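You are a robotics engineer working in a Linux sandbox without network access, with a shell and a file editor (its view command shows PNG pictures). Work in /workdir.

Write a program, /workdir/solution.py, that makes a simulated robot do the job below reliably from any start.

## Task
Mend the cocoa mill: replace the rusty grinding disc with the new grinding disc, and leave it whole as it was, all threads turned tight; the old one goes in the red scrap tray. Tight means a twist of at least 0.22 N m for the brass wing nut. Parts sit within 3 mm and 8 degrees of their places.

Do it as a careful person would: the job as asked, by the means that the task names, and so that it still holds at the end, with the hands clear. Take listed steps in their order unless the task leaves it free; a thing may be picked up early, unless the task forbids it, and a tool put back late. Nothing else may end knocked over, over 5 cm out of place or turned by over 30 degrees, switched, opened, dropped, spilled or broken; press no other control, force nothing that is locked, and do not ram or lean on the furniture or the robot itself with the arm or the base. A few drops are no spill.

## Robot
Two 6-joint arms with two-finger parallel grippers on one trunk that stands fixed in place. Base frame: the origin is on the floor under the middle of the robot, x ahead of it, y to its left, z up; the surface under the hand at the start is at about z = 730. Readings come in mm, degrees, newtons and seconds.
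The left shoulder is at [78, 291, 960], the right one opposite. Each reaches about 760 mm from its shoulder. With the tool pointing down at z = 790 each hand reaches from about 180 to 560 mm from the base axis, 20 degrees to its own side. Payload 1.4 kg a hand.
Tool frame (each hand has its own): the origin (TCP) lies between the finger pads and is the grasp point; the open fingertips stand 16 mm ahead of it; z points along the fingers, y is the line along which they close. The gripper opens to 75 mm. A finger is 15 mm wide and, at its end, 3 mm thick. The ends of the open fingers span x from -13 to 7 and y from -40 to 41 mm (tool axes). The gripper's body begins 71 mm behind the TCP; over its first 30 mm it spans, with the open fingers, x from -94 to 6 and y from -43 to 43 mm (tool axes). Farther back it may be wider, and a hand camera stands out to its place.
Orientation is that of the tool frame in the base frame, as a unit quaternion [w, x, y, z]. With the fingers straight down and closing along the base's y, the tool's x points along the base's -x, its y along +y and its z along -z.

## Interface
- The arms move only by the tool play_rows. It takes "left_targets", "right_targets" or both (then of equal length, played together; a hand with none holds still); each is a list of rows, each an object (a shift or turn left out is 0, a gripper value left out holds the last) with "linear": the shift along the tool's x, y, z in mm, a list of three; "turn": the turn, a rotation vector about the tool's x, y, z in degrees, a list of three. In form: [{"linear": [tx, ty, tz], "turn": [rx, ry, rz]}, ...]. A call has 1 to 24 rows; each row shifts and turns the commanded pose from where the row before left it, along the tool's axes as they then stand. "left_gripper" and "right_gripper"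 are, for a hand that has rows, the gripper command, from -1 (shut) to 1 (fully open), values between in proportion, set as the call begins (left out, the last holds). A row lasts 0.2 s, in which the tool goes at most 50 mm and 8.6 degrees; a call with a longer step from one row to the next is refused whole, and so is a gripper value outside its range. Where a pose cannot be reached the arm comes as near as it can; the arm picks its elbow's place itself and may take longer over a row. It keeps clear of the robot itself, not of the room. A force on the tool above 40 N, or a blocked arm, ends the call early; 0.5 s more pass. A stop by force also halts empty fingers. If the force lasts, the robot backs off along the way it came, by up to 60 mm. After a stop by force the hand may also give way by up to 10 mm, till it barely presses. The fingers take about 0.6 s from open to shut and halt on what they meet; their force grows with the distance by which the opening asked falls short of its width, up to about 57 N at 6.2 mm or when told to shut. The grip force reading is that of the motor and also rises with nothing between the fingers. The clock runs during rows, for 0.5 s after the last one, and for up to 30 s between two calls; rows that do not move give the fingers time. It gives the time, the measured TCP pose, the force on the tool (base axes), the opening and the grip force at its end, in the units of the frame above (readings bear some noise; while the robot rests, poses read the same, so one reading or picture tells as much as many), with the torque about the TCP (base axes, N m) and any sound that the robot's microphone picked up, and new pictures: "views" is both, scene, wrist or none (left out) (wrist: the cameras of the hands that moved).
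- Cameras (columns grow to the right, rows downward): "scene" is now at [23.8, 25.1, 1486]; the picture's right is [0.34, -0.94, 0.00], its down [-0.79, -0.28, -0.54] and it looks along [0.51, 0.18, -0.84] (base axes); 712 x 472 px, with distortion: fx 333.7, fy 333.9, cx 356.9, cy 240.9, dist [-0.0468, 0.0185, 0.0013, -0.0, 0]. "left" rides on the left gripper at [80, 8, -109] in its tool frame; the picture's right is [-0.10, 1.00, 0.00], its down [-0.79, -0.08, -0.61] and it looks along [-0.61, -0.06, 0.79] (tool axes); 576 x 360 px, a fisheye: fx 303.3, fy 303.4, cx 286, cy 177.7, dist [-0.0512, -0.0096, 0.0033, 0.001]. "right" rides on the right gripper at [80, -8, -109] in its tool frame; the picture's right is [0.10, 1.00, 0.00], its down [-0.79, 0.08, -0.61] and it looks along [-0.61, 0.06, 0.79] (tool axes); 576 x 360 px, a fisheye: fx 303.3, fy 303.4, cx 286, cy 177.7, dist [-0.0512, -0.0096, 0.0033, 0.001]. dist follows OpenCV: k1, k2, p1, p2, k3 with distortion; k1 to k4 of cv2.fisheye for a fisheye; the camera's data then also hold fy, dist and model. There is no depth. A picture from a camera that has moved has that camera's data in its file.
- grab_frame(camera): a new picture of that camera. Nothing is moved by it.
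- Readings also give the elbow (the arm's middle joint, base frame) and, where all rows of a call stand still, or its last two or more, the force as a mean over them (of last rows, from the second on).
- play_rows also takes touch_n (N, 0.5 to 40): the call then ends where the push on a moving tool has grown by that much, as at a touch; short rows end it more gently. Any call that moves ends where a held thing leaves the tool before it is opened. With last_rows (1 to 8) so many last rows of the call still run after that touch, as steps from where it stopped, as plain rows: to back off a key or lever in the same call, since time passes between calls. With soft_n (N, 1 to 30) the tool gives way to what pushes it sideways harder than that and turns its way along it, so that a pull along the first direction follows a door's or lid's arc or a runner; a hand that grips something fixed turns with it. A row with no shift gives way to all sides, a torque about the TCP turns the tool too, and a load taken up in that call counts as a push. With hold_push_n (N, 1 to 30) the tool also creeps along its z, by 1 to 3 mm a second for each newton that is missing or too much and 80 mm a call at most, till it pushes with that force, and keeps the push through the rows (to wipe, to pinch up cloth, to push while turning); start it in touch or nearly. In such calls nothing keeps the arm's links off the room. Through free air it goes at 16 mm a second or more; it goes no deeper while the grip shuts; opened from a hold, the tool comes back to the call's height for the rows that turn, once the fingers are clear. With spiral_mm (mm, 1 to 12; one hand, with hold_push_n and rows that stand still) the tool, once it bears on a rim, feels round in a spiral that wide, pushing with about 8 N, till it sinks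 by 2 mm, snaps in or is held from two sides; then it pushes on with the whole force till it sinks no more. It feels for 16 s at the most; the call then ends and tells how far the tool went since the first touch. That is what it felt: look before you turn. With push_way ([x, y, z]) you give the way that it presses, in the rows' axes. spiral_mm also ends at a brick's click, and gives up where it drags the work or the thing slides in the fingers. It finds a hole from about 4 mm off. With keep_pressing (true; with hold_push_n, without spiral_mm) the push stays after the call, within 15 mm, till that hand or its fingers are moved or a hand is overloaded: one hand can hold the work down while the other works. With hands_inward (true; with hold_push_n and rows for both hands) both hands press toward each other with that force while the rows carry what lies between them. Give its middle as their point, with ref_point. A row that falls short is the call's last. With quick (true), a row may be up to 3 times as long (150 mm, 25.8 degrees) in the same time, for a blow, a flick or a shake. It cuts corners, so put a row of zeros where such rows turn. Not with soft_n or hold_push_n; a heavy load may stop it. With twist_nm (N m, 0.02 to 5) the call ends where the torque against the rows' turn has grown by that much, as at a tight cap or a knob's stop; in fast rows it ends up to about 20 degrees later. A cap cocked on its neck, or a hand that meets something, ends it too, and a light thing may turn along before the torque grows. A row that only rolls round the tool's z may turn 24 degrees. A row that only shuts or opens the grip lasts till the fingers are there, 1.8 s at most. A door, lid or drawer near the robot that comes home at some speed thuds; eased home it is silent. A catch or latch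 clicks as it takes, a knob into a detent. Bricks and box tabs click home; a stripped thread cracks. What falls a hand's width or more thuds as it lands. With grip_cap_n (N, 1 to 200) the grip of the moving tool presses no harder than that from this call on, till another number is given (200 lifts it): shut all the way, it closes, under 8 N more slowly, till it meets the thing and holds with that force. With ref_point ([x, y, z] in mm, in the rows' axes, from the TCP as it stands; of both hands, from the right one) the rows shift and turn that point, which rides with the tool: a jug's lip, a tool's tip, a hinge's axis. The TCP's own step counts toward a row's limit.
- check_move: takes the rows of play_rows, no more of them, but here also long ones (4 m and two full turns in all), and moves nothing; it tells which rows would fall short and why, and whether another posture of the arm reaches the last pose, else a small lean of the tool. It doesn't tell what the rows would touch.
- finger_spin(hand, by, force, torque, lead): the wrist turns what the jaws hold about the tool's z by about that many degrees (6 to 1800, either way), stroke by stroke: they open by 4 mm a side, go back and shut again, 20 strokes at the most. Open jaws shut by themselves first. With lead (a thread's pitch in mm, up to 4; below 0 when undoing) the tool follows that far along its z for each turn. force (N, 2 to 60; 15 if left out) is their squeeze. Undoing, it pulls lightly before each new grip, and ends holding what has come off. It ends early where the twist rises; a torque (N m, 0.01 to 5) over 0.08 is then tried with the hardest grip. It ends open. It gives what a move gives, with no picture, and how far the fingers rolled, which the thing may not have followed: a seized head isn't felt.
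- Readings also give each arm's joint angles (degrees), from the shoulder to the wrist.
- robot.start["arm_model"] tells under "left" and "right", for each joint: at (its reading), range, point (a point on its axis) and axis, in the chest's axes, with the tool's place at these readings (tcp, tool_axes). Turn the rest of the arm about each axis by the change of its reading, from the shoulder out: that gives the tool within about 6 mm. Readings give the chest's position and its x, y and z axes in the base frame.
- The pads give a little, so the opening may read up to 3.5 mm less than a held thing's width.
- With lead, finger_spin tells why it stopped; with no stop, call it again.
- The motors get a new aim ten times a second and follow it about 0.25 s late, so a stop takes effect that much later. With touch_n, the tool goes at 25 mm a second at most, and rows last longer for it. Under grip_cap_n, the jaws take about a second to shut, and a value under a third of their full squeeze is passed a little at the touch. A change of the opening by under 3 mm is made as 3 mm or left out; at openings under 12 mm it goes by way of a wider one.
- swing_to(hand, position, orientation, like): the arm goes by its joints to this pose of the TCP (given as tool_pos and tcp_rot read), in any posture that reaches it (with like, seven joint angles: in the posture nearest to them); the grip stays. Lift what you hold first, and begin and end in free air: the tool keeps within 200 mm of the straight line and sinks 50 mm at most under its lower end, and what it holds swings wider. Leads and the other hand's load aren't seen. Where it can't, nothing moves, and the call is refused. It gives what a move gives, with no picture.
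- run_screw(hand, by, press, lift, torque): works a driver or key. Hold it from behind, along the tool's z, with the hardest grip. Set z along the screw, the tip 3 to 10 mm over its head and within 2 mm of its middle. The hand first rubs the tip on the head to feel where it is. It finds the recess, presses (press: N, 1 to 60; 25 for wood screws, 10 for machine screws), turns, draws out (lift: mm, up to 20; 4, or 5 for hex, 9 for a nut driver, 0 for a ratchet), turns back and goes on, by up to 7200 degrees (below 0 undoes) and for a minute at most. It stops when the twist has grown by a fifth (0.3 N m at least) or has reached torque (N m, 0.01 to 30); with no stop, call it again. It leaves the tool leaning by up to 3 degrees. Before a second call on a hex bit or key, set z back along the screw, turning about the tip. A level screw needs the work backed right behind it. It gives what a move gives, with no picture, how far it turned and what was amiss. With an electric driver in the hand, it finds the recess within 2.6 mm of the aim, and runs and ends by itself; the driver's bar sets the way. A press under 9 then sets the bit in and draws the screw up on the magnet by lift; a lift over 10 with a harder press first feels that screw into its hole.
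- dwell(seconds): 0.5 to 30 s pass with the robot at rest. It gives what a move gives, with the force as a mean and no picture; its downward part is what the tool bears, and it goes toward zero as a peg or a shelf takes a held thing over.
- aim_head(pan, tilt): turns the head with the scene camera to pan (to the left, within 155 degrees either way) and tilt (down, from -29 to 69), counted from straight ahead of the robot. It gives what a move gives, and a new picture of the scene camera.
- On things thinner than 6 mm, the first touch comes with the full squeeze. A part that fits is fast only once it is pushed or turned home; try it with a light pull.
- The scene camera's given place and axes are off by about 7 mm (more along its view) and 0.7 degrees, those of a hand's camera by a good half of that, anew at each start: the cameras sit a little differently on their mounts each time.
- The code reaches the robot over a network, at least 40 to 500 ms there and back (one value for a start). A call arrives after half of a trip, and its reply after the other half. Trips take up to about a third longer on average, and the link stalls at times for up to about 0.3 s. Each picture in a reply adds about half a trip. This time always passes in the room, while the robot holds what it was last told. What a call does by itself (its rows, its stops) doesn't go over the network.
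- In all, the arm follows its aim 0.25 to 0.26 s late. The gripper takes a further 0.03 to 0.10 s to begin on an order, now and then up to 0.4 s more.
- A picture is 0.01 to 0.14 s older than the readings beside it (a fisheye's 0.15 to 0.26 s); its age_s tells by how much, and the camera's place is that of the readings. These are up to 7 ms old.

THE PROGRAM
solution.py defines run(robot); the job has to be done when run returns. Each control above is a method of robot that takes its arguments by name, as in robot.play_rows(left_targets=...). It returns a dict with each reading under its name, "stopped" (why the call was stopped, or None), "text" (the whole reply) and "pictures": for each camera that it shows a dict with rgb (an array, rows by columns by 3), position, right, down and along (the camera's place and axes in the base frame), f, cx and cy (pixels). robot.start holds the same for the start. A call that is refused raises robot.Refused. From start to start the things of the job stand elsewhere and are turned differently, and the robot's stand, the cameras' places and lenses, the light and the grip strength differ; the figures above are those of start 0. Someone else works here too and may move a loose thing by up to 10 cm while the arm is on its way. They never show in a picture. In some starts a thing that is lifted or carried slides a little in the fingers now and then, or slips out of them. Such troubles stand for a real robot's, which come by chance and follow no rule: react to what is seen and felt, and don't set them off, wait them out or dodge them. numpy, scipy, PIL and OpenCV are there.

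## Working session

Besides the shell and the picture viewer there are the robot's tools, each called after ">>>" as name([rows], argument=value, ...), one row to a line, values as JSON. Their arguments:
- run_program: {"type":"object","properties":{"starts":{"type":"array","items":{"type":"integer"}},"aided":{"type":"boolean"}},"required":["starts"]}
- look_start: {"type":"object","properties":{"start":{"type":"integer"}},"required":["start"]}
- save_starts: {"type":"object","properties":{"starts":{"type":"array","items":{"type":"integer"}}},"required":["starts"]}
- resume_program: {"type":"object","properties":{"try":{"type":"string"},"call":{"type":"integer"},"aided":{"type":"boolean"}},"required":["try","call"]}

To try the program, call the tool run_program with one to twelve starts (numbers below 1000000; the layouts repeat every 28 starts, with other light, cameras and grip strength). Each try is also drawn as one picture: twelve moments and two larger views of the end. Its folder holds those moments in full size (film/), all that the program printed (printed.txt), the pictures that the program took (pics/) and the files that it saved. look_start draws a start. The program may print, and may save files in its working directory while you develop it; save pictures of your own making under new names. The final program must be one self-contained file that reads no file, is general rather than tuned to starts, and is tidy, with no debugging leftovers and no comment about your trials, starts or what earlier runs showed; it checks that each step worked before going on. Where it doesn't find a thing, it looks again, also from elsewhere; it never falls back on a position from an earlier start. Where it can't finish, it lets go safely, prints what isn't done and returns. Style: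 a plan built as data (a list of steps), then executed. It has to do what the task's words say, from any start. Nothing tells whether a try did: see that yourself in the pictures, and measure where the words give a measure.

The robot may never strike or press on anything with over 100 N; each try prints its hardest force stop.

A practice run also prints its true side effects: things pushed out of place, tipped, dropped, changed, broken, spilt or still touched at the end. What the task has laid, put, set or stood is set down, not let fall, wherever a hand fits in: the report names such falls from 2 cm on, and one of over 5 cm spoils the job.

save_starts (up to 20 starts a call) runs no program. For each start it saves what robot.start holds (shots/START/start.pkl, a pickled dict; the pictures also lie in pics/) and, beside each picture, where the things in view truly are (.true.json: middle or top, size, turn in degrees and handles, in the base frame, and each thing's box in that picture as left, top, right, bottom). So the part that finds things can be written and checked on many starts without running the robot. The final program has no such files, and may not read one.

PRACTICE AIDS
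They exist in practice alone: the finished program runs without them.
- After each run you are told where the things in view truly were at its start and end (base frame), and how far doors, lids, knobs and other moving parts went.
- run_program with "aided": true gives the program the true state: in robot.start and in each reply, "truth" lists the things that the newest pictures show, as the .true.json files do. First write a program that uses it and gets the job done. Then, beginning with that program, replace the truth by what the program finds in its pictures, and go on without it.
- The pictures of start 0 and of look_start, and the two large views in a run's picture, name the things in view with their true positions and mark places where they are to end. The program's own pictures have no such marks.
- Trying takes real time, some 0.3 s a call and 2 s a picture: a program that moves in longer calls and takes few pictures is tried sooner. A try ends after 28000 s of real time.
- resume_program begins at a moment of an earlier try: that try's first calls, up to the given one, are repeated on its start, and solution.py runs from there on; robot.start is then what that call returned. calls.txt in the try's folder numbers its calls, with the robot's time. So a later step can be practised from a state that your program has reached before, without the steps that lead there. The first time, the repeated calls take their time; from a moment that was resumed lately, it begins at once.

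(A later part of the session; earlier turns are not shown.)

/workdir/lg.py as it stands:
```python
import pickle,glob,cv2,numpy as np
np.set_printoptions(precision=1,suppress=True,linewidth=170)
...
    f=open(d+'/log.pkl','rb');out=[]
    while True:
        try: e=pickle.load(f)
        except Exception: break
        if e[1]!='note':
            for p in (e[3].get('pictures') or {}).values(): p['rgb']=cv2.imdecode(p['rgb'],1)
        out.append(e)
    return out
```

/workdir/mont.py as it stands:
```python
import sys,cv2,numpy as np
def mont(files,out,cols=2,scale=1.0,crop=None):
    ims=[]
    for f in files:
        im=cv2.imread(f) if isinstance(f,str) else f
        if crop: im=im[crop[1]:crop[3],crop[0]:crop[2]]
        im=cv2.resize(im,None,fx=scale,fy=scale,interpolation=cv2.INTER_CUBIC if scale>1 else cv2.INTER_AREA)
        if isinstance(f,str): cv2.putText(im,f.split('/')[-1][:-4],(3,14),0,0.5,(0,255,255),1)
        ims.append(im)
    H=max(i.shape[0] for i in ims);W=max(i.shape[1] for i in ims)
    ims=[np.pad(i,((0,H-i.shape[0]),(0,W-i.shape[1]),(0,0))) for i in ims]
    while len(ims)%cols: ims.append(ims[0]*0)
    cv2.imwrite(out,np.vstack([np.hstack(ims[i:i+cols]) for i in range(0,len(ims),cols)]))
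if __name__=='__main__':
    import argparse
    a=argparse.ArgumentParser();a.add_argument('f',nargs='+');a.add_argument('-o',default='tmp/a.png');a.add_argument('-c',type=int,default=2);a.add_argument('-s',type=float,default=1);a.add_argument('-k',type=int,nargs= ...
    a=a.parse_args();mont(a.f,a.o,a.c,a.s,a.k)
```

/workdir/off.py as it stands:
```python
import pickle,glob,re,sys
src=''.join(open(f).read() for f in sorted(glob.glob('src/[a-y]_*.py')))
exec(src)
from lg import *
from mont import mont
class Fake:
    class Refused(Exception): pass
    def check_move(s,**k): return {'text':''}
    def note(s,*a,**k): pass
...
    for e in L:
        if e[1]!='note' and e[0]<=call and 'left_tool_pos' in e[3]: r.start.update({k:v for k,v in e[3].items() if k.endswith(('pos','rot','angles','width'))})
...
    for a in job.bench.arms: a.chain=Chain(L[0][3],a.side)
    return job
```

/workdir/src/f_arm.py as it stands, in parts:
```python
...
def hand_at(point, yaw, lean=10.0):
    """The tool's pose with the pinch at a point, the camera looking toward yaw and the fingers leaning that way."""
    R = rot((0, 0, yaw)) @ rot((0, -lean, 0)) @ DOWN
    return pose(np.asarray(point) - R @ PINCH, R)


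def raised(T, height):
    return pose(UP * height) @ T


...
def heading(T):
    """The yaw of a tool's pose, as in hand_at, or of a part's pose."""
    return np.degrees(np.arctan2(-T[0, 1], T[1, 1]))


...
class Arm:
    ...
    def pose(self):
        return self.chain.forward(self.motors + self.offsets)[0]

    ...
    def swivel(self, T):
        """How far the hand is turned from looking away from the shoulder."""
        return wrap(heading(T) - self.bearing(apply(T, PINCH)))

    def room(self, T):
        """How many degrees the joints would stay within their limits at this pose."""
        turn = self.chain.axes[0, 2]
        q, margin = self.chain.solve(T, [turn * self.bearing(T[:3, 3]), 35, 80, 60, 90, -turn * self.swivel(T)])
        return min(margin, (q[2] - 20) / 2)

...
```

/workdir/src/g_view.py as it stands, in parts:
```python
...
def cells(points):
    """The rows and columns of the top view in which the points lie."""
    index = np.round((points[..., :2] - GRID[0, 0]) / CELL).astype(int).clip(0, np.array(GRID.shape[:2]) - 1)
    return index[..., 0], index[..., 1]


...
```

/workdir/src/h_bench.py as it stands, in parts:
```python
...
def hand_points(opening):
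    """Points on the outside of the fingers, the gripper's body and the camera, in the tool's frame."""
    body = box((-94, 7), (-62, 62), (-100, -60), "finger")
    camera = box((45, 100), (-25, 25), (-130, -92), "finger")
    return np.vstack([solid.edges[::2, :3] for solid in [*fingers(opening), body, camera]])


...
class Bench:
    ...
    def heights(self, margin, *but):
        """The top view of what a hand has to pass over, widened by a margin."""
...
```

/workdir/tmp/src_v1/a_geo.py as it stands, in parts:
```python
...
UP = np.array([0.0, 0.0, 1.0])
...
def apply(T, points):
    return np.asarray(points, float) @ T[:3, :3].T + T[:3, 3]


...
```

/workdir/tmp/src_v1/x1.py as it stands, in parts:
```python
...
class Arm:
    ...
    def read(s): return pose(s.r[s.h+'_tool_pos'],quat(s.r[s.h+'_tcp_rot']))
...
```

>>> run_program(starts=[0,5,14,21], aided=true)

```text
start 0: the program ran to its end; ended at 2109 s after 887 calls; force stops 0; side effects: none; picture: runs/017_start0/film.png
truly, at the start (base frame, mm): new grinding disc middle [585.0, -25.0, 742.0], turned 112.0 degrees; mill bridge middle [440.0, 61.0, 819.0], turned -90.0 degrees; brass wing nut middle [440.0, 125.0, 830.0], turned -90.0 degrees; brass wing nut middle [440.0, -3.0, 830.0], turned -90.0 degrees; rusty grinding disc middle [440.0, 61.0, 788.0], turned -90.0 degrees; red scrap tray top [440.0, 236.0, 734.0], turned -90.0 degrees; pink gift box front wall middle [291.0, -414.0, 731.0], turned to 0.0 degrees (shut 90.0, open 0.0); pink gift box right front ear middle [292.0, -521.0, 731.0], turned to -0.0 degrees (shut 90.0, open 0.0); pink gift box middle [370.0, -414.0, 731.0], turned -90.0 degrees; pink gift box right outer wall middle [370.0, -526.0,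 731.0], turned to -0.0 degrees (shut 90.0, open 0.0); pink gift box left front ear middle [292.0, -307.0, 731.0], turned to -0.0 degrees (shut 90.0, open 0.0); pink gift box right wall top middle [370.0, -554.0, 731.0], turned to 0.0 degrees (shut 90.0, open 0.0); red scrap tray middle [440.0, 236.0, 741.0], turned -90.0 degrees; pink gift box left outer wall middle [370.0, -302.0, 731.0], turned to -0.0 degrees (shut 90.0, open 0.0); pink gift box back wall middle [450.0, -414.0, 731.0], turned to -0.0 degrees (shut 90.0, open 0.0); pink gift box right inner wall middle [370.0, -582.0, 731.0], turned to 0.0 degrees (shut 90.0, open 0.0)
truly, at the end (base frame, mm): new grinding disc middle [440.0, 61.0, 788.0], turned 178.0 degrees; mill bridge middle [439.0, 62.0, 819.0], turned -90.0 degrees; brass wing nut middle [440.0, 125.0, 830.0], turned 25.0 degrees; brass wing nut middle [440.0, -3.0, 830.0], turned 7.0 degrees; rusty grinding disc middle [442.0, 236.0, 746.0], turned -67.0 degrees; red scrap tray top [440.0, 236.0, 734.0], turned -90.0 degrees; pink gift box front wall middle [291.0, -414.0, 731.0], turned to 0.0 degrees (shut 90.0, open 0.0); pink gift box left front ear middle [292.0, -307.0, 731.0], turned to -0.0 degrees (shut 90.0, open 0.0); pink gift box middle [370.0, -414.0, 731.0], turned -90.0 degrees; pink gift box right front ear middle [292.0, -521.0, 731.0], turned to -0.0 degrees (shut 90.0, open 0.0); pink gift box left outer wall middle [370.0, -302.0, 731.0], turned to -0.0 degrees (shut 90.0, open 0.0); pink gift box right outer wall middle [370.0, -526.0, 731.0], turned to -0.0 degrees (shut 90.0, open 0.0); pink gift box left wall top middle [370.0, -274.0, 731.0], turned to 0.0 degrees (shut 90.0, open 0.0); pink gift box right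 wall top middle [370.0, -554.0, 731.0], turned to 0.0 degrees (shut 90.0, open 0.0); pink gift box back wall middle [450.0, -414.0, 731.0], turned to -0.0 degrees (shut 90.0, open 0.0); pink gift box left inner wall middle [370.0, -246.0, 731.0], turned to 0.0 degrees (shut 90.0, open 0.0)
truly, parts that move: pink gift box front wall turns from 90 (shut) to 0 (open) degrees: 0 at the start, 0 to 0 on the way, 0 at the end; pink gift box right front ear turns from 90 (shut) to 0 (open) degrees: -0 at the start, -0 to -0 on the way, -0 at the end; pink gift box right outer wall turns from 90 (shut) to 0 (open) degrees: -0 at the start, -0 to -0 on the way, -0 at the end; pink gift box left front ear turns from 90 (shut) to 0 (open) degrees: -0 at the start, -0 to -0 on the way, -0 at the end; pink gift box right wall top turns from 90 (shut) to 0 (open) degrees: 0 at the start, 0 to 0 on the way, 0 at the end; pink gift box left outer wall turns from 90 (shut) to 0 (open) degrees: -0 at the start, -0 to -0 on the way, -0 at the end; pink gift box back wall turns from 90 (shut) to 0 (open) degrees: -0 at the start, -0 to -0 on the way, -0 at the end; pink gift box right inner wall turns from 90 (shut) to 0 (open) degrees: 0 at the start, 0 to 0 on the way, 0 at the end
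disc 0.88 0.64 [586.  -16.8 730.4]
== step 1 take off the first wing nut call 10
  pull at 96.8: 2.3
  pull at 97.8: 2.3
  pull at 98.3: 2.1
  pull at 97.8: 2.2
  pull at 107.1: 7.7
 lowered first wing nut [-1.3  0.2 -1.7] [-1.3  0.2  4.3]
== step 2 take off the second wing nut call 156
  pull at 96.3: 1.6
  pull at 97.0: 1.8
  pull at 97.5: 1.9
  pull at 98.4: 1.5
  pull at 111.2: 11.9
 lowered second wing nut [-4.2  0.7 -1.7] [-4.1  0.7  4.3]
== step 3 take off the bridge call 304
 take bridge left swivel 31 lean 10 [439.4  69.2 796. ]
 lowered bridge [ 0.7 -0.5 -5.5] [ 0.4 -0.3 12.5]
== step 4 put the rusty disc in the scrap tray call 339
 take rusty disc left swivel 0 lean 10 [439.4  69.2 776. ]
 lowered rusty disc [0.6 1.3 0.7] [0.6 1.2 6.7]
== step 5 put the new disc on the spindle call 377
 take new disc right swivel 0 lean 32 [586.  -16.8 730. ]
  416 offered [ 0.4  0.5 52.5] tilt [0.7 0.2] yaw 66.4 F [-0.7 -0.4 -0.5] Tz -0.03
  417 turned [ 0.5  0.3 52. ] tilt [ 0.3 -0. ] yaw 66.4 F [-0.7 -0.4 -0.5] Tz -0.03
  421 home [ 0.5  0.3 45.5] tilt [-0.8 -0.1] yaw 66.4 F [ 1.7  0.9 11.2] Tz 0.05
== step 6 put the bridge back call 425
 take bridge left swivel -43 lean 10 [390.5 -70.9 730. ]
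  457 offered [ 0.4  0.3 90. ] tilt [-0.1  0.5] yaw 0.0 F [ 0.4 -1.  -0.7] Tz 0.02
  464 home [-0.   0.8 65.3] tilt [-0.   1.2] yaw -0.1 F [ 2.4 -2.6 10.8] Tz 0.10
== step 7 screw on the first wing nut call 468
 take first wing nut left swivel 1 lean 10 [313.7  40.3 730. ]
  499 offered [ 0.6 63.9 96.5] tilt [ 0.7 -0.5] yaw 65.4 F [ 0.6 -1.   6.6] Tz 0.02
  pull at 99.4: 1.7
  stop 649 -0.19 stopped in row 13 (left hand): the torque grew by the amount asked; th
  twist 0.40 at -37.8
The first wing nut bears a twist of 0.35 N m.
== step 8 screw on the second wing nut call 657
 take second wing nut left swivel 2 lean 10 [313.7 115.7 730. ]
  696 offered [ -0.  -65.   96.8] tilt [0.6 0. ] yaw 51.5 F [ 3.8 -3.1  7.6] Tz -0.05
  pull at 99.3: 2.2
  stop 847 -0.06 stopped in row 13 (left hand): the torque grew by the amount asked; th
  twist 0.19 at -40.8
  twist 0.31 at -42.0
  twist 0.33 at -43.0
  twist 0.30 at -44.4
  twist 0.37 at -45.7
  twist 0.40 at -47.1
The second wing nut bears a twist of 0.38 N m.
== step 9 check that the first wing nut is still tight call 860
  twist 0.27 at -36.3
  twist 0.26 at -37.6
  twist 0.34 at -39.2
  twist 0.37 at -40.4
The first wing nut bears a twist of 0.33 N m.
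== step 10 draw back and look the work over call 882
The mill is mended.

start 5: the program ran to its end; ended at 978 s after 449 calls; force stops 0; side effects: none; picture: runs/017_start5/film.png
truly, at the start (base frame, mm): new grinding disc middle [574.0, -252.0, 742.0], turned 30.0 degrees; mill bridge middle [440.0, -139.0, 819.0], turned -90.0 degrees; brass wing nut middle [440.0, -75.0, 830.0], turned -90.0 degrees; brass wing nut middle [440.0, -203.0, 830.0], turned -90.0 degrees; rusty grinding disc middle [440.0, -139.0, 788.0], turned -90.0 degrees; red scrap tray top [440.0, 36.0, 734.0], turned -90.0 degrees; quince paste middle [340.0, -369.0, 739.0], turned 174.0 degrees; red scrap tray middle [440.0, 36.0, 741.0], turned -90.0 degrees; amaranth bar middle [480.0, -379.0, 739.0], turned -173.0 degrees; pink gift box left inner wall middle [370.0, -446.0, 731.0], turned to 0.0 degrees (shut 90.0, open 0.0); pink gift box left wall top middle [370.0, -474.0, 731.0], turned to 0.0 degrees (shut 90.0, open 0.0); pink gift box left outer wall middle [370.0, -502.0, 731.0], turned to -0.0 degrees (shut 90.0, open 0.0); pink gift box left front ear middle [292.0, -507.0, 731.0], turned to -0.0 degrees (shut 90.0, open 0.0); pink gift box left back ear middle [448.0, -507.0, 731.0], turned to 0.0 degrees (shut 90.0, open 0.0); pink gift box left lid wing middle [530.0, -517.0, 731.0], turned to 0.0 degrees (shut 90.0, open 0.0); pink gift box middle [370.0, -614.0, 731.0], turned -90.0 degrees
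truly, at the end (base frame, mm): new grinding disc middle [440.0, -139.0, 788.0], turned 94.0 degrees; mill bridge middle [440.0, -138.0, 819.0], turned -90.0 degrees; brass wing nut middle [324.0, -140.0, 741.0], turned -61.0 degrees; brass wing nut middle [325.0, -66.0, 741.0], turned -50.0 degrees; rusty grinding disc middle [442.0, 36.0, 746.0], turned -67.0 degrees; red scrap tray top [440.0, 36.0, 734.0], turned -90.0 degrees; quince paste middle [340.0, -369.0, 739.0], turned 174.0 degrees; pink gift box left front ear middle [292.0, -507.0, 731.0], turned to -0.0 degrees (shut 90.0, open 0.0); pink gift box left inner wall middle [370.0, -446.0, 731.0], turned to 0.0 degrees (shut 90.0, open 0.0); pink gift box left wall top middle [370.0, -474.0, 731.0], turned to 0.0 degrees (shut 90.0, open 0.0); pink gift box left outer wall middle [370.0, -502.0, 731.0], turned to -0.0 degrees (shut 90.0, open 0.0); amaranth bar middle [480.0, -379.0, 739.0], turned -173.0 degrees; pink gift box front wall middle [291.0, -614.0, 731.0], turned to 0.0 degrees (shut 90.0, open 0.0); pink gift box left back ear middle [448.0, -507.0, 731.0], turned to 0.0 degrees (shut 90.0, open 0.0); pink gift box middle [370.0, -614.0, 731.0], turned -90.0 degrees; pink gift box back wall middle [449.0, -614.0, 731.0], turned to -0.0 degrees (shut 90.0, open 0.0)
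truly, parts that move: pink gift box left inner wall turns from 90 (shut) to 0 (open) degrees: 0 at the start, 0 to 0 on the way, 0 at the end; pink gift box left wall top turns from 90 (shut) to 0 (open) degrees: 0 at the start, 0 to 0 on the way, 0 at the end; pink gift box left outer wall turns from 90 (shut) to 0 (open) degrees: -0 at the start, -0 to -0 on the way, -0 at the end; pink gift box left front ear turns from 90 (shut) to 0 (open) degrees: -0 at the start, -0 to -0 on the way, -0 at the end; pink gift box left back ear turns from 90 (shut) to 0 (open) degrees: 0 at the start, 0 to 0 on the way, 0 at the end; pink gift box left lid wing turns from 90 (shut) to 0 (open) degrees: 0 at the start, 0 to 0 on the way, 0 at the end; pink gift box front wall turns from 90 (shut) to 0 (open) degrees: 0 at the start, 0 to 0 on the way, 0 at the end; pink gift box back wall turns from 90 (shut) to 0 (open) degrees: -0 at the start, -0 to -0 on the way, -0 at the end
.0
  pull at 104.9: 6.5
 lowered second wing nut [-1.7 -1.5  1.5] [-1.7 -1.4  3.5]
== step 3 take off the bridge call 271
 take bridge right swivel -22 lean 10 [ 444.9 -139.6  796. ]
 lowered bridge [ 2.4 -1.8  1.7] [ 2.3 -1.8  7.7]
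== step 4 put the rusty disc in the scrap tray call 301
 take rusty disc right swivel 0 lean 10 [ 444.9 -139.6  776. ]
 lowered rusty disc [2.8 2.1 1.4] [ 2.6  1.9 11.4]
== step 5 put the new disc on the spindle call 339
 take new disc right swivel 0 lean 17 [ 582.3 -252.8  730. ]
  spot new disc 0.74 0.44 [ 581.  -250.6  730.6]
  372 offered [-0.1  0.1 57.8] tilt [-0.1 -0. ] yaw 66.5 F [-0.8 -0.5  4. ] Tz 0.06
  374 turned [-0.2 -0.3 50.5] tilt [-0.3 -0.5] yaw 63.0 F [ 1.2  0.2 -1.1] Tz 0.05
  378 home [-0.3 -0.3 46.9] tilt [ 0.  -0.4] yaw 63.1 F [ 1.8 -1.3 12.6] Tz 0.18
== step 6 put the bridge back call 382
 take bridge right swivel 85 lean 10 [ 405.2 -291.3  730. ]
  412 offered [ 0.7  0.  89.3] tilt [-0.2 -0.3] yaw 0.1 F [ 0.2 -0.6  0.6] Tz 0.08
  418 home [ 0.8  0.4 65.6] tilt [0.4 0.6] yaw 0.1 F [1.2 0.2 7.6] Tz 0.03
== step 7 screw on the first wing nut call 422
Could not screw on the first wing nut: there is no way to take the first wing nut
   at call 427
  review scrap tray 0.86
  review rusty disc 0.72
  review first wing nut 0.65
  review second wing nut 0.66
Could not screw on the first wing nut: there is no way to take the first wing nut
   at call 431
  review scrap tray 0.87
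  review rusty disc 0.72
  review first wing nut 0.66
  review second wing nut 0.67
Could not screw on the first wing nut: there is no way to take the first wing nut
   at call 435
  review scrap tray 0.86
  review rusty disc 0.71
  review first wing nut 0.65
  review second wing nut 0.67
Could not screw on the first wing nut: there is no way to take the first wing nut
   at call 439
  review scrap tray 0.87
  review rusty disc 0.72
  review first wing nut 0.66
  review second wing nut 0.67
Could not screw on the first wing nut: there is no way to take the first wing nut
   at call 443
  review scrap tray 0.87
  review rusty disc 0.72
  review first wing nut 0.66
  review second wing nut 0.66
Could not screw on the first wing nut: there is no way to take the first wing nut
   at call 447
  review scrap tray 0.87
  review rusty disc 0.72
  review first wing nut 0.66
  review second wing nut 0.69
Not done: screw on the first wing nut; screw on the second wing nut; check that the first wing nut is still tight; draw back and look the work over

start 14: the program ran to its end; ended at 780 s after 362 calls; force stops 0; side effects: none; picture: runs/017_start14/film.png
truly, at the start (base frame, mm): new grinding disc middle [619.0, -280.0, 742.0], turned -6.0 degrees; mill bridge middle [490.0, -139.0, 819.0], turned -90.0 degrees; brass wing nut middle [490.0, -75.0, 830.0], turned -90.0 degrees; brass wing nut middle [490.0, -203.0, 830.0], turned -90.0 degrees; rusty grinding disc middle [490.0, -139.0, 788.0], turned -90.0 degrees; red scrap tray top [490.0, 36.0, 734.0], turned -90.0 degrees; quince paste middle [390.0, -369.0, 739.0], turned 174.0 degrees; red scrap tray middle [490.0, 36.0, 741.0], turned -90.0 degrees; pink gift box left inner wall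 middle [420.0, -446.0, 731.0], turned to 0.0 degrees (shut 90.0, open 0.0); amaranth bar middle [530.0, -379.0, 739.0], turned -173.0 degrees; pink gift box left wall top middle [420.0, -474.0, 731.0], turned to 0.0 degrees (shut 90.0, open 0.0); pink gift box left front ear middle [342.0, -507.0, 731.0], turned to -0.0 degrees (shut 90.0, open 0.0); pink gift box left outer wall middle [420.0, -502.0, 731.0], turned to -0.0 degrees (shut 90.0, open 0.0); pink gift box left back ear middle [498.0, -507.0, 731.0], turned to 0.0 degrees (shut 90.0, open 0.0)
truly, at the end (base frame, mm): new grinding disc middle [619.0, -280.0, 742.0], turned -6.0 degrees; mill bridge middle [489.0, -139.0, 819.0], turned -90.0 degrees; brass wing nut middle [372.0, -108.0, 741.0], turned -59.0 degrees; brass wing nut middle [418.0, -303.0, 741.0], turned -132.0 degrees; rusty grinding disc middle [490.0, -139.0, 788.0], turned -90.0 degrees; red scrap tray top [490.0, 36.0, 734.0], turned -90.0 degrees; quince paste middle [390.0, -369.0, 739.0], turned 174.0 degrees; pink gift box left front ear middle [342.0, -507.0, 731.0], turned to -0.0 degrees (shut 90.0, open 0.0); pink gift box left inner wall middle [420.0, -446.0, 731.0], turned to 0.0 degrees (shut 90.0, open 0.0); pink gift box left wall top middle [420.0, -474.0, 731.0], turned to 0.0 degrees (shut 90.0, open 0.0); pink gift box left outer wall middle [420.0, -502.0, 731.0], turned to -0.0 degrees (shut 90.0, open 0.0); pink gift box front wall middle [341.0, -614.0, 731.0], turned to 0.0 degrees (shut 90.0, open 0.0); pink gift box left back ear middle [498.0, -507.0, 731.0], turned to 0.0 degrees (shut 90.0, open 0.0); pink gift box middle [420.0, -614.0, 731.0], turned -90.0 degrees; amaranth bar middle [530.0, -379.0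, 739.0], turned -173.0 degrees; pink gift box back wall middle [499.0, -614.0, 731.0], turned to -0.0 degrees (shut 90.0, open 0.0)
truly, parts that move: pink gift box left inner wall turns from 90 (shut) to 0 (open) degrees: 0 at the start, 0 to 0 on the way, 0 at the end; pink gift box left wall top turns from 90 (shut) to 0 (open) degrees: 0 at the start, 0 to 0 on the way, 0 at the end; pink gift box left front ear turns from 90 (shut) to 0 (open) degrees: -0 at the start, -0 to -0 on the way, -0 at the end; pink gift box left outer wall turns from 90 (shut) to 0 (open) degrees: -0 at the start, -0 to -0 on the way, -0 at the end; pink gift box left back ear turns from 90 (shut) to 0 (open) degrees: 0 at the start, 0 to 0 on the way, 0 at the end; pink gift box front wall turns from 90 (shut) to 0 (open) degrees: 0 at the start, 0 to 0 on the way, 0 at the end; pink gift box back wall turns from 90 (shut) to 0 (open) degrees: -0 at the start, -0 to -0 on the way, -0 at the end; pink gift box left lid wing turns from 90 (shut) to 0 (open) degrees: 0 at the start, 0 to 0 on the way, 0 at the end
== step 0 find the mill, the scrap tray and the new disc call 0
  spot mill 0.75 0.67 [ 498.4 -137.   729.7]
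  spot scrap tray 0.73 0.89 [502.4  38.1 726.2]
  spot new disc 0.95 0.68 [ 627.5 -280.3  731.6]
== step 1 take off the first wing nut call 10
  pull at 95.3: 0.4
  pull at 96.7: 0.6
  pull at 96.7: 0.5
  pull at 98.0: 0.3
  pull at 98.7: 0.6
  pull at 104.9: 5.0
 lowered first wing nut [-1.4  1.5  2. ] [-1.3  1.5  4. ]
== step 2 take off the second wing nut call 162
  pull at 95.8: 1.2
  pull at 96.0: 0.9
  pull at 96.8: 1.2
  pull at 97.3: 0.8
  pull at 100.9: 3.0
Could not take off the second wing nut: the second wing nut is not to be seen where it was
   at call 302
  review scrap tray 0.89
  review new disc 0.68
  review first wing nut 0.79
Could not take off the second wing nut: the second wing nut is not to be seen where it was
   at call 313
  review scrap tray 0.89
  review new disc 0.67
  review first wing nut 0.79
Could not take off the second wing nut: the second wing nut is not to be seen where it was
   at call 324
  review scrap tray 0.89
  review new disc 0.68
  review first wing nut 0.79
Could not take off the second wing nut: the second wing nut is not to be seen where it was
   at call 335
  review scrap tray 0.89
  review new disc 0.68
  review first wing nut 0.78
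Could not take off the second wing nut: the second wing nut is not to be seen where it was
   at call 346
  review scrap tray 0.89
  review new disc 0.68
  review first wing nut 0.79
Could not take off the second wing nut: the second wing nut is not to be seen where it was
   at call 357
  review scrap tray 0.89
  review new disc 0.68
  review first wing nut 0.78
Not done: take off the second wing nut; take off the bridge; put the rusty disc in the scrap tray; put the new disc on the spindle; put the bridge back; screw on the first wing nut; screw on the second wing nut; check that the first wing nut is still tight; draw back and look the work over

start 21: the program ran to its end; ended at 1875 s after 910 calls; force stops 0; side effects: none; picture: runs/017_start21/film.png
truly, at the start (base frame, mm): new grinding disc middle [509.0, -135.0, 742.0], turned -20.0 degrees; mill bridge middle [390.0, -39.0, 819.0], turned -90.0 degrees; brass wing nut middle [390.0, 25.0, 830.0], turned -90.0 degrees; brass wing nut middle [390.0, -103.0, 830.0], turned -90.0 degrees; rusty grinding disc middle [390.0, -39.0, 788.0], turned -90.0 degrees; red scrap tray top [426.0, 117.0, 734.0], turned -24.0 degrees; red scrap tray middle [426.0, 117.0, 741.0], turned -24.0 degrees; quince paste middle [290.0, -269.0, 739.0], turned 174.0 degrees; amaranth bar middle [430.0, -279.0, 739.0], turned -173.0 degrees; pink gift box left inner wall middle [320.0, -346.0, 731.0], turned to 0.0 degrees (shut 90.0, open 0.0); pink gift box left wall top middle [320.0, -374.0, 731.0], turned to 0.0 degrees (shut 90.0, open 0.0); pink gift box left outer wall middle [320.0, -402.0, 731.0], turned to -0.0 degrees (shut 90.0, open 0.0); pink gift box left front ear middle [242.0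, -407.0, 731.0], turned to -0.0 degrees (shut 90.0, open 0.0); pink gift box left back ear middle [398.0, -407.0, 731.0], turned to 0.0 degrees (shut 90.0, open 0.0); pink gift box left lid wing middle [480.0, -417.0, 731.0], turned to 0.0 degrees (shut 90.0, open 0.0); pink gift box middle [320.0, -514.0, 731.0], turned -90.0 degrees
truly, at the end (base frame, mm): new grinding disc middle [390.0, -39.0, 788.0], turned 4.0 degrees; mill bridge middle [390.0, -40.0, 819.0], turned -90.0 degrees; brass wing nut middle [390.0, 25.0, 830.0], turned 7.0 degrees; brass wing nut middle [390.0, -103.0, 830.0], turned 73.0 degrees; rusty grinding disc middle [429.0, 116.0, 746.0], turned -71.0 degrees; red scrap tray top [426.0, 117.0, 734.0], turned -24.0 degrees; pink gift box left front ear middle [242.0, -407.0, 731.0], turned to -0.0 degrees (shut 90.0, open 0.0); pink gift box left outer wall middle [320.0, -402.0, 731.0], turned to -0.0 degrees (shut 90.0, open 0.0); pink gift box left wall top middle [320.0, -374.0, 731.0], turned to 0.0 degrees (shut 90.0, open 0.0); pink gift box left inner wall middle [320.0, -346.0, 731.0], turned to 0.0 degrees (shut 90.0, open 0.0); quince paste middle [290.0, -269.0, 739.0], turned 174.0 degrees; pink gift box front wall middle [241.0, -514.0, 731.0], turned to 0.0 degrees (shut 90.0, open 0.0); pink gift box middle [320.0, -514.0, 731.0], turned -90.0 degrees; pink gift box left back ear middle [398.0, -407.0, 731.0], turned to 0.0 degrees (shut 90.0, open 0.0); pink gift box back wall middle [399.0, -514.0, 731.0], turned to -0.0 degrees (shut 90.0, open 0.0); amaranth bar middle [430.0, -279.0, 739.0], turned -173.0 degrees
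truly, parts that move: pink gift box left inner wall turns from 90 (shut) to 0 (open) degrees: 0 at the start, 0 to 0 on the way, 0 at the end; pink gift box left wall top turns from 90 (shut) to 0 (open) degrees: 0 at the start, 0 to 0 on the way, 0 at the end; pink gift box left outer wall turns from 90 (shut) to 0 (open) degrees: -0 at the start, -0 to -0 on the way, -0 at the end; pink gift box left front ear turns from 90 (shut) to 0 (open) degrees: -0 at the start, -0 to -0 on the way, -0 at the end; pink gift box left back ear turns from 90 (shut) to 0 (open) degrees: 0 at the start, 0 to 0 on the way, 0 at the end; pink gift box left lid wing turns from 90 (shut) to 0 (open) degrees: 0 at the start, 0 to 0 on the way, 0 at the end; pink gift box front wall turns from 90 (shut) to 0 (open) degrees: 0 at the start, 0 to 0 on the way, 0 at the end; pink gift box back wall turns from 90 (shut) to 0 (open) degrees: -0 at the start, -0 to -0 on the way, -0 at the end
 97.1: 1.8
  pull at 98.3: 2.3
  pull at 98.7: 2.2
  pull at 106.3: 6.7
 lowered second wing nut [-2.8 -3.  -0.5] [-2.8 -2.8  9.5]
== step 3 take off the bridge call 300
 take bridge right swivel -37 lean 10 [391.5 -42.6 796. ]
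 lowered bridge [-0.5 -1.1 -3.3] [-0.6 -1.1  6.7]
== step 4 put the rusty disc in the scrap tray call 335
 take rusty disc left swivel 0 lean 10 [391.5 -42.6 776. ]
 lowered rusty disc [ 2.2 -0.1  1.9] [ 2.2 -0.2  7.9]
== step 5 put the new disc on the spindle call 374
 take new disc right swivel 0 lean 10 [ 512.3 -139.8  730. ]
  411 offered [-1.4 -1.  61.3] tilt [-0.2 -0.1] yaw 67.5 F [ 0.  -0.2  5.9] Tz 0.10
  416 turned [-0.2  0.  59.5] tilt [-0.7 -0.7] yaw 51.7 F [-0.5 -1.7  7.2] Tz 0.07
  425 offered [-0.3 -0.3 60. ] tilt [-0. -0.] yaw 57.2 F [-1.   0.3  4.4] Tz -0.03
  433 turned [ 0. -0. 58.] tilt [-0.2 -0.3] yaw 28.8 F [-3.2 -2.4  5.9] Tz 0.06
  442 offered [ 0.  -0.1 58.6] tilt [-0.1 -0.2] yaw 35.0 F [ 0.5 -0.4  3.9] Tz -0.09
  446 turned [-0.  -0.2 46.9] tilt [-0.1 -0.3] yaw 23.0 F [1.3 0.5 3.2] Tz 0.13
  449 home [-0.1 -0.3 46.7] tilt [0.  0.1] yaw 23.1 F [ 3.2  2.2 11.6] Tz 0.14
== step 6 put the bridge back call 453
 take bridge right swivel 45 lean 10 [ 346.3 -186.5  730. ]
  488 offered [ 1.2 -0.7 89.3] tilt [ 0.2 -0.3] yaw -0.1 F [-0.5  0.6 -0.7] Tz -0.06
  495 home [ 1.1 -0.9 65.3] tilt [0.1 1. ] yaw 0.1 F [ 1.1  2.  11.6] Tz -0.06
== step 7 screw on the first wing nut call 499
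 take first wing nut left swivel -0 lean 10 [271.6 -22.5 730. ]
  528 offered [-0.8 64.4 97.1] tilt [ 0.2 -0.9] yaw 49.4 F [ 1.2 -2.7  8.3] Tz -0.02
  pull at 98.5: 0.9
  stop 680 -0.18 stopped in row 12 (left hand): the torque grew by the amount asked; th
  twist 0.27 at -36.6
  twist 0.33 at -37.4
  twist 0.39 at -38.7
The first wing nut bears a twist of 0.39 N m.
== step 8 screw on the second wing nut call 690
 take second wing nut right swivel 1 lean 10 [267.3  51.8 730. ]
  727 offered [ -0.9 -62.7  96.1] tilt [0.3 0.8] yaw 119.1 F [0.4 1.3 7.7] Tz 0.05
  pull at 98.3: 2.7
  stop 874 -0.10 stopped in row 14 (right hand): the torque grew by the amount asked; t
  twist 0.29 at -43.1
  twist 0.35 at -44.4
  twist 0.40 at -45.6
The second wing nut bears a twist of 0.35 N m.
== step 9 check that the first wing nut is still tight call 884
  twist 0.16 at -38.5
  twist 0.30 at -39.5
  twist 0.26 at -40.6
  twist 0.36 at -42.0
The first wing nut bears a twist of 0.34 N m.
== step 10 draw back and look the work over call 905
The mill is mended.
```

```bash
cd /workdir && sed -i "s/def load(run=None):/def load(run=None,start=''):/; s/runs\/{int(run):03d}_\*'/runs\/{int(run):03d}_start{start if start!=\"\" else \"*\"}'/" lg.py && grep -n glob lg.py && python3 - <<'E'
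s=open('off.py').read()
s=s.replace("def offline(run,call):\n    L=load(run)","def offline(run,start,call):\n    L=load(run,start)").replace("'runs/%03d_*/snap_%d.pkl'%(run,call)","'runs/%03d_start%d/snap_%d.pkl'%(run,start,call)")
open('off.py','w').write(s)
E
cat > t19.py <<'E'
from off import *
job=offline(17,5,422);b=job.bench;nut=b.nuts[0]
print(nut.pose[:3,3],heading(nut.pose))
top=b.heights(4,nut);c=apply(nut.pose,UP*17)
for arm in b.arms:
  for yaw in heading(nut.pose)+np.array([0,180]):
    for lean in (10,17,24,0):
        T=hand_at(c,yaw,lean);P=apply(T,hand_points(62));d=top[cells(P)]-P[:,2]
        print(arm.side,'%.0f'%arm.swivel(T),lean,'%.1f'%d.max(),P[d.argmax()],'%.0f %.0f'%(arm.room(T),arm.room(raised(T,100))))
cv2.imwrite('tmp/a.png',cv2.resize(np.clip((top-730)*2,0,255).astype(np.uint8)[::-1,::-1],None,fx=2.5,fy=2.5,interpolation=0))
E
python3 t19.py
```

```text
1:import pickle,glob,cv2,numpy as np
4:    d=sorted(glob.glob(f'runs/{int(run):03d}_start{start if start!="" else "*"}'))[0] if run is not None else sorted(glob.glob('runs/*'))[-1]
[ 327.8 -141.3  730. ] 29.116758793025337
left 88 10 13.5 [ 344.  -167.9  738.5] 12 1
left 88 17 13.3 [ 344.9 -167.4  738.7] 13 2
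left 88 24 13.0 [ 345.8 -166.9  739. ] 12 0
left 88 0 29.4 [ 429.7 -137.1  813. ] 11 -25
left -92 10 15.0 [ 350.1 -166.8  737. ] 12 0
left -92 17 16.4 [437.1 -76.2 810.6] 11 -26
left -92 24 32.4 [440.6 -68.5 794.6] 10 -50
left -92 0 13.6 [ 343.2 -168.4  738.4] 12 2
right -2 10 13.5 [ 344.  -167.9  738.5] 50 49
right -2 17 13.3 [ 344.9 -167.4  738.7] 42 50
right -2 24 13.0 [ 345.8 -166.9  739. ] 34 42
right -2 0 29.4 [ 429.7 -137.1  813. ] 47 37
right 178 10 15.0 [ 350.1 -166.8  737. ] -60 -60
right 178 17 16.4 [437.1 -76.2 810.6] -61 -61
right 178 24 32.4 [440.6 -68.5 794.6] -61 -61
right 178 0 13.6 [ 343.2 -168.4  738.4] -60 -60
```

View /workdir/tmp/a.png

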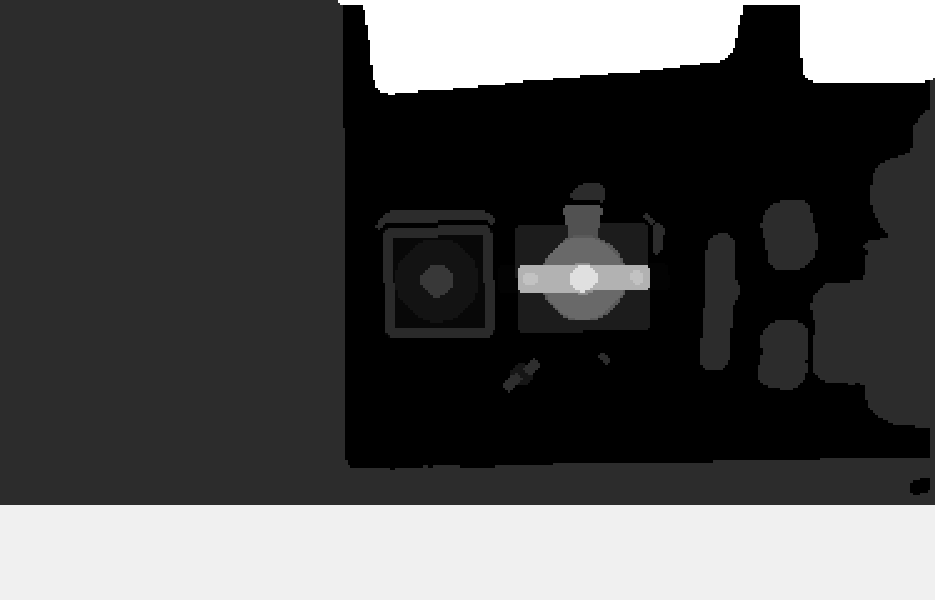

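```bash
cd /workdir && ls && wc -l src/*.py && cat build.sh res.sh sub.py off.py lg.py
```

```text
__pycache__
ba.py
build.sh
lg.py
mdl.py
mont.py
off.py
pics
res.sh
runs
shots
solution.py
src
start0
sub.py
t1.py
t10.py
t11.py
t12.py
t13.py
t14.py
t15.py
t16.py
t17.py
t18.py
t19.py
t2.py
t3.py
t4.py
t5.py
t6.py
t7.py
t8.py
t9.py
tab.py
tmp
   85 src/a_geo.py
   54 src/b_cam.py
  100 src/c_shape.py
  136 src/d_fit.py
   66 src/e_models.py
  190 src/f_arm.py
   82 src/g_view.py
  300 src/h_bench.py
  426 src/i_job.py
   45 src/w_run.py
   44 src/x1.py
   55 src/x2.py
   55 src/x3.py
   35 src/x4.py
   40 src/x5.py
    6 src/x6.py
   31 src/xdev.py
   23 src/y_dev.py
   22 src/z_dev.py
 1795 total
# build.sh [settings]: dev build
(cat src/[a-w]_*.py | sed 's/^    job = Job(robot)$/    job = job if SNAP else Job(robot)/'; cat src/y_dev.py; echo "$1"; cat $2 src/z_dev.py) > solution.py; python3 -m py_compile solution.py
# res.sh RUN CALL [settings] [extra file]
d=$(ls -d /workdir/runs/$(printf %03d $1)_*)
sh build.sh "SNAP='$d/snap_$2.pkl'; $3" $4; basename $d
def sub(f,*pairs):
    s=open('/workdir/src/'+f).read()
    for a,b in pairs:
        assert s.count(a)==1,(f,a,s.count(a))
        s=s.replace(a,b)
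    open('/workdir/src/'+f,'w').write(s)
def cut(f,a,b,new):
    s=open('/workdir/src/'+f).read()
    assert s.count(a)==1,(f,a,s.count(a))
    i=s.index(a);j=s.index(b,i+1) if b else len(s)
    open('/workdir/src/'+f,'w').write(s[:i]+new+s[j:])
import pickle,glob,re,sys
src=''.join(open(f).read() for f in sorted(glob.glob('src/[a-y]_*.py')))
exec(src)
from lg import *
from mont import mont
class Fake:
    class Refused(Exception): pass
    def check_move(s,**k): return {'text':''}
    def note(s,*a,**k): pass
def offline(run,start,call):
    L=load(run,start);r=Fake();r.start={**L[0][3]}
    for e in L:
        if e[1]!='note' and e[0]<=call and 'left_tool_pos' in e[3]: r.start.update({k:v for k,v in e[3].items() if k.endswith(('pos','rot','angles','width'))})
    job,i=restore(r,glob.glob('runs/%03d_start%d/snap_%d.pkl'%(run,start,call))[0])
    for a in job.bench.arms: a.chain=Chain(L[0][3],a.side)
    return job
import pickle,glob,cv2,numpy as np
np.set_printoptions(precision=1,suppress=True,linewidth=170)
def load(run=None,start=''):
    d=sorted(glob.glob(f'runs/{int(run):03d}_start{start if start!="" else "*"}'))[0] if run is not None else sorted(glob.glob('runs/*'))[-1]
    f=open(d+'/log.pkl','rb');out=[]
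    while True:
        try: e=pickle.load(f)
        except Exception: break
        if e[1]!='note':
            for p in (e[3].get('pictures') or {}).values(): p['rgb']=cv2.imdecode(p['rgb'],1)
        out.append(e)
    return out
```

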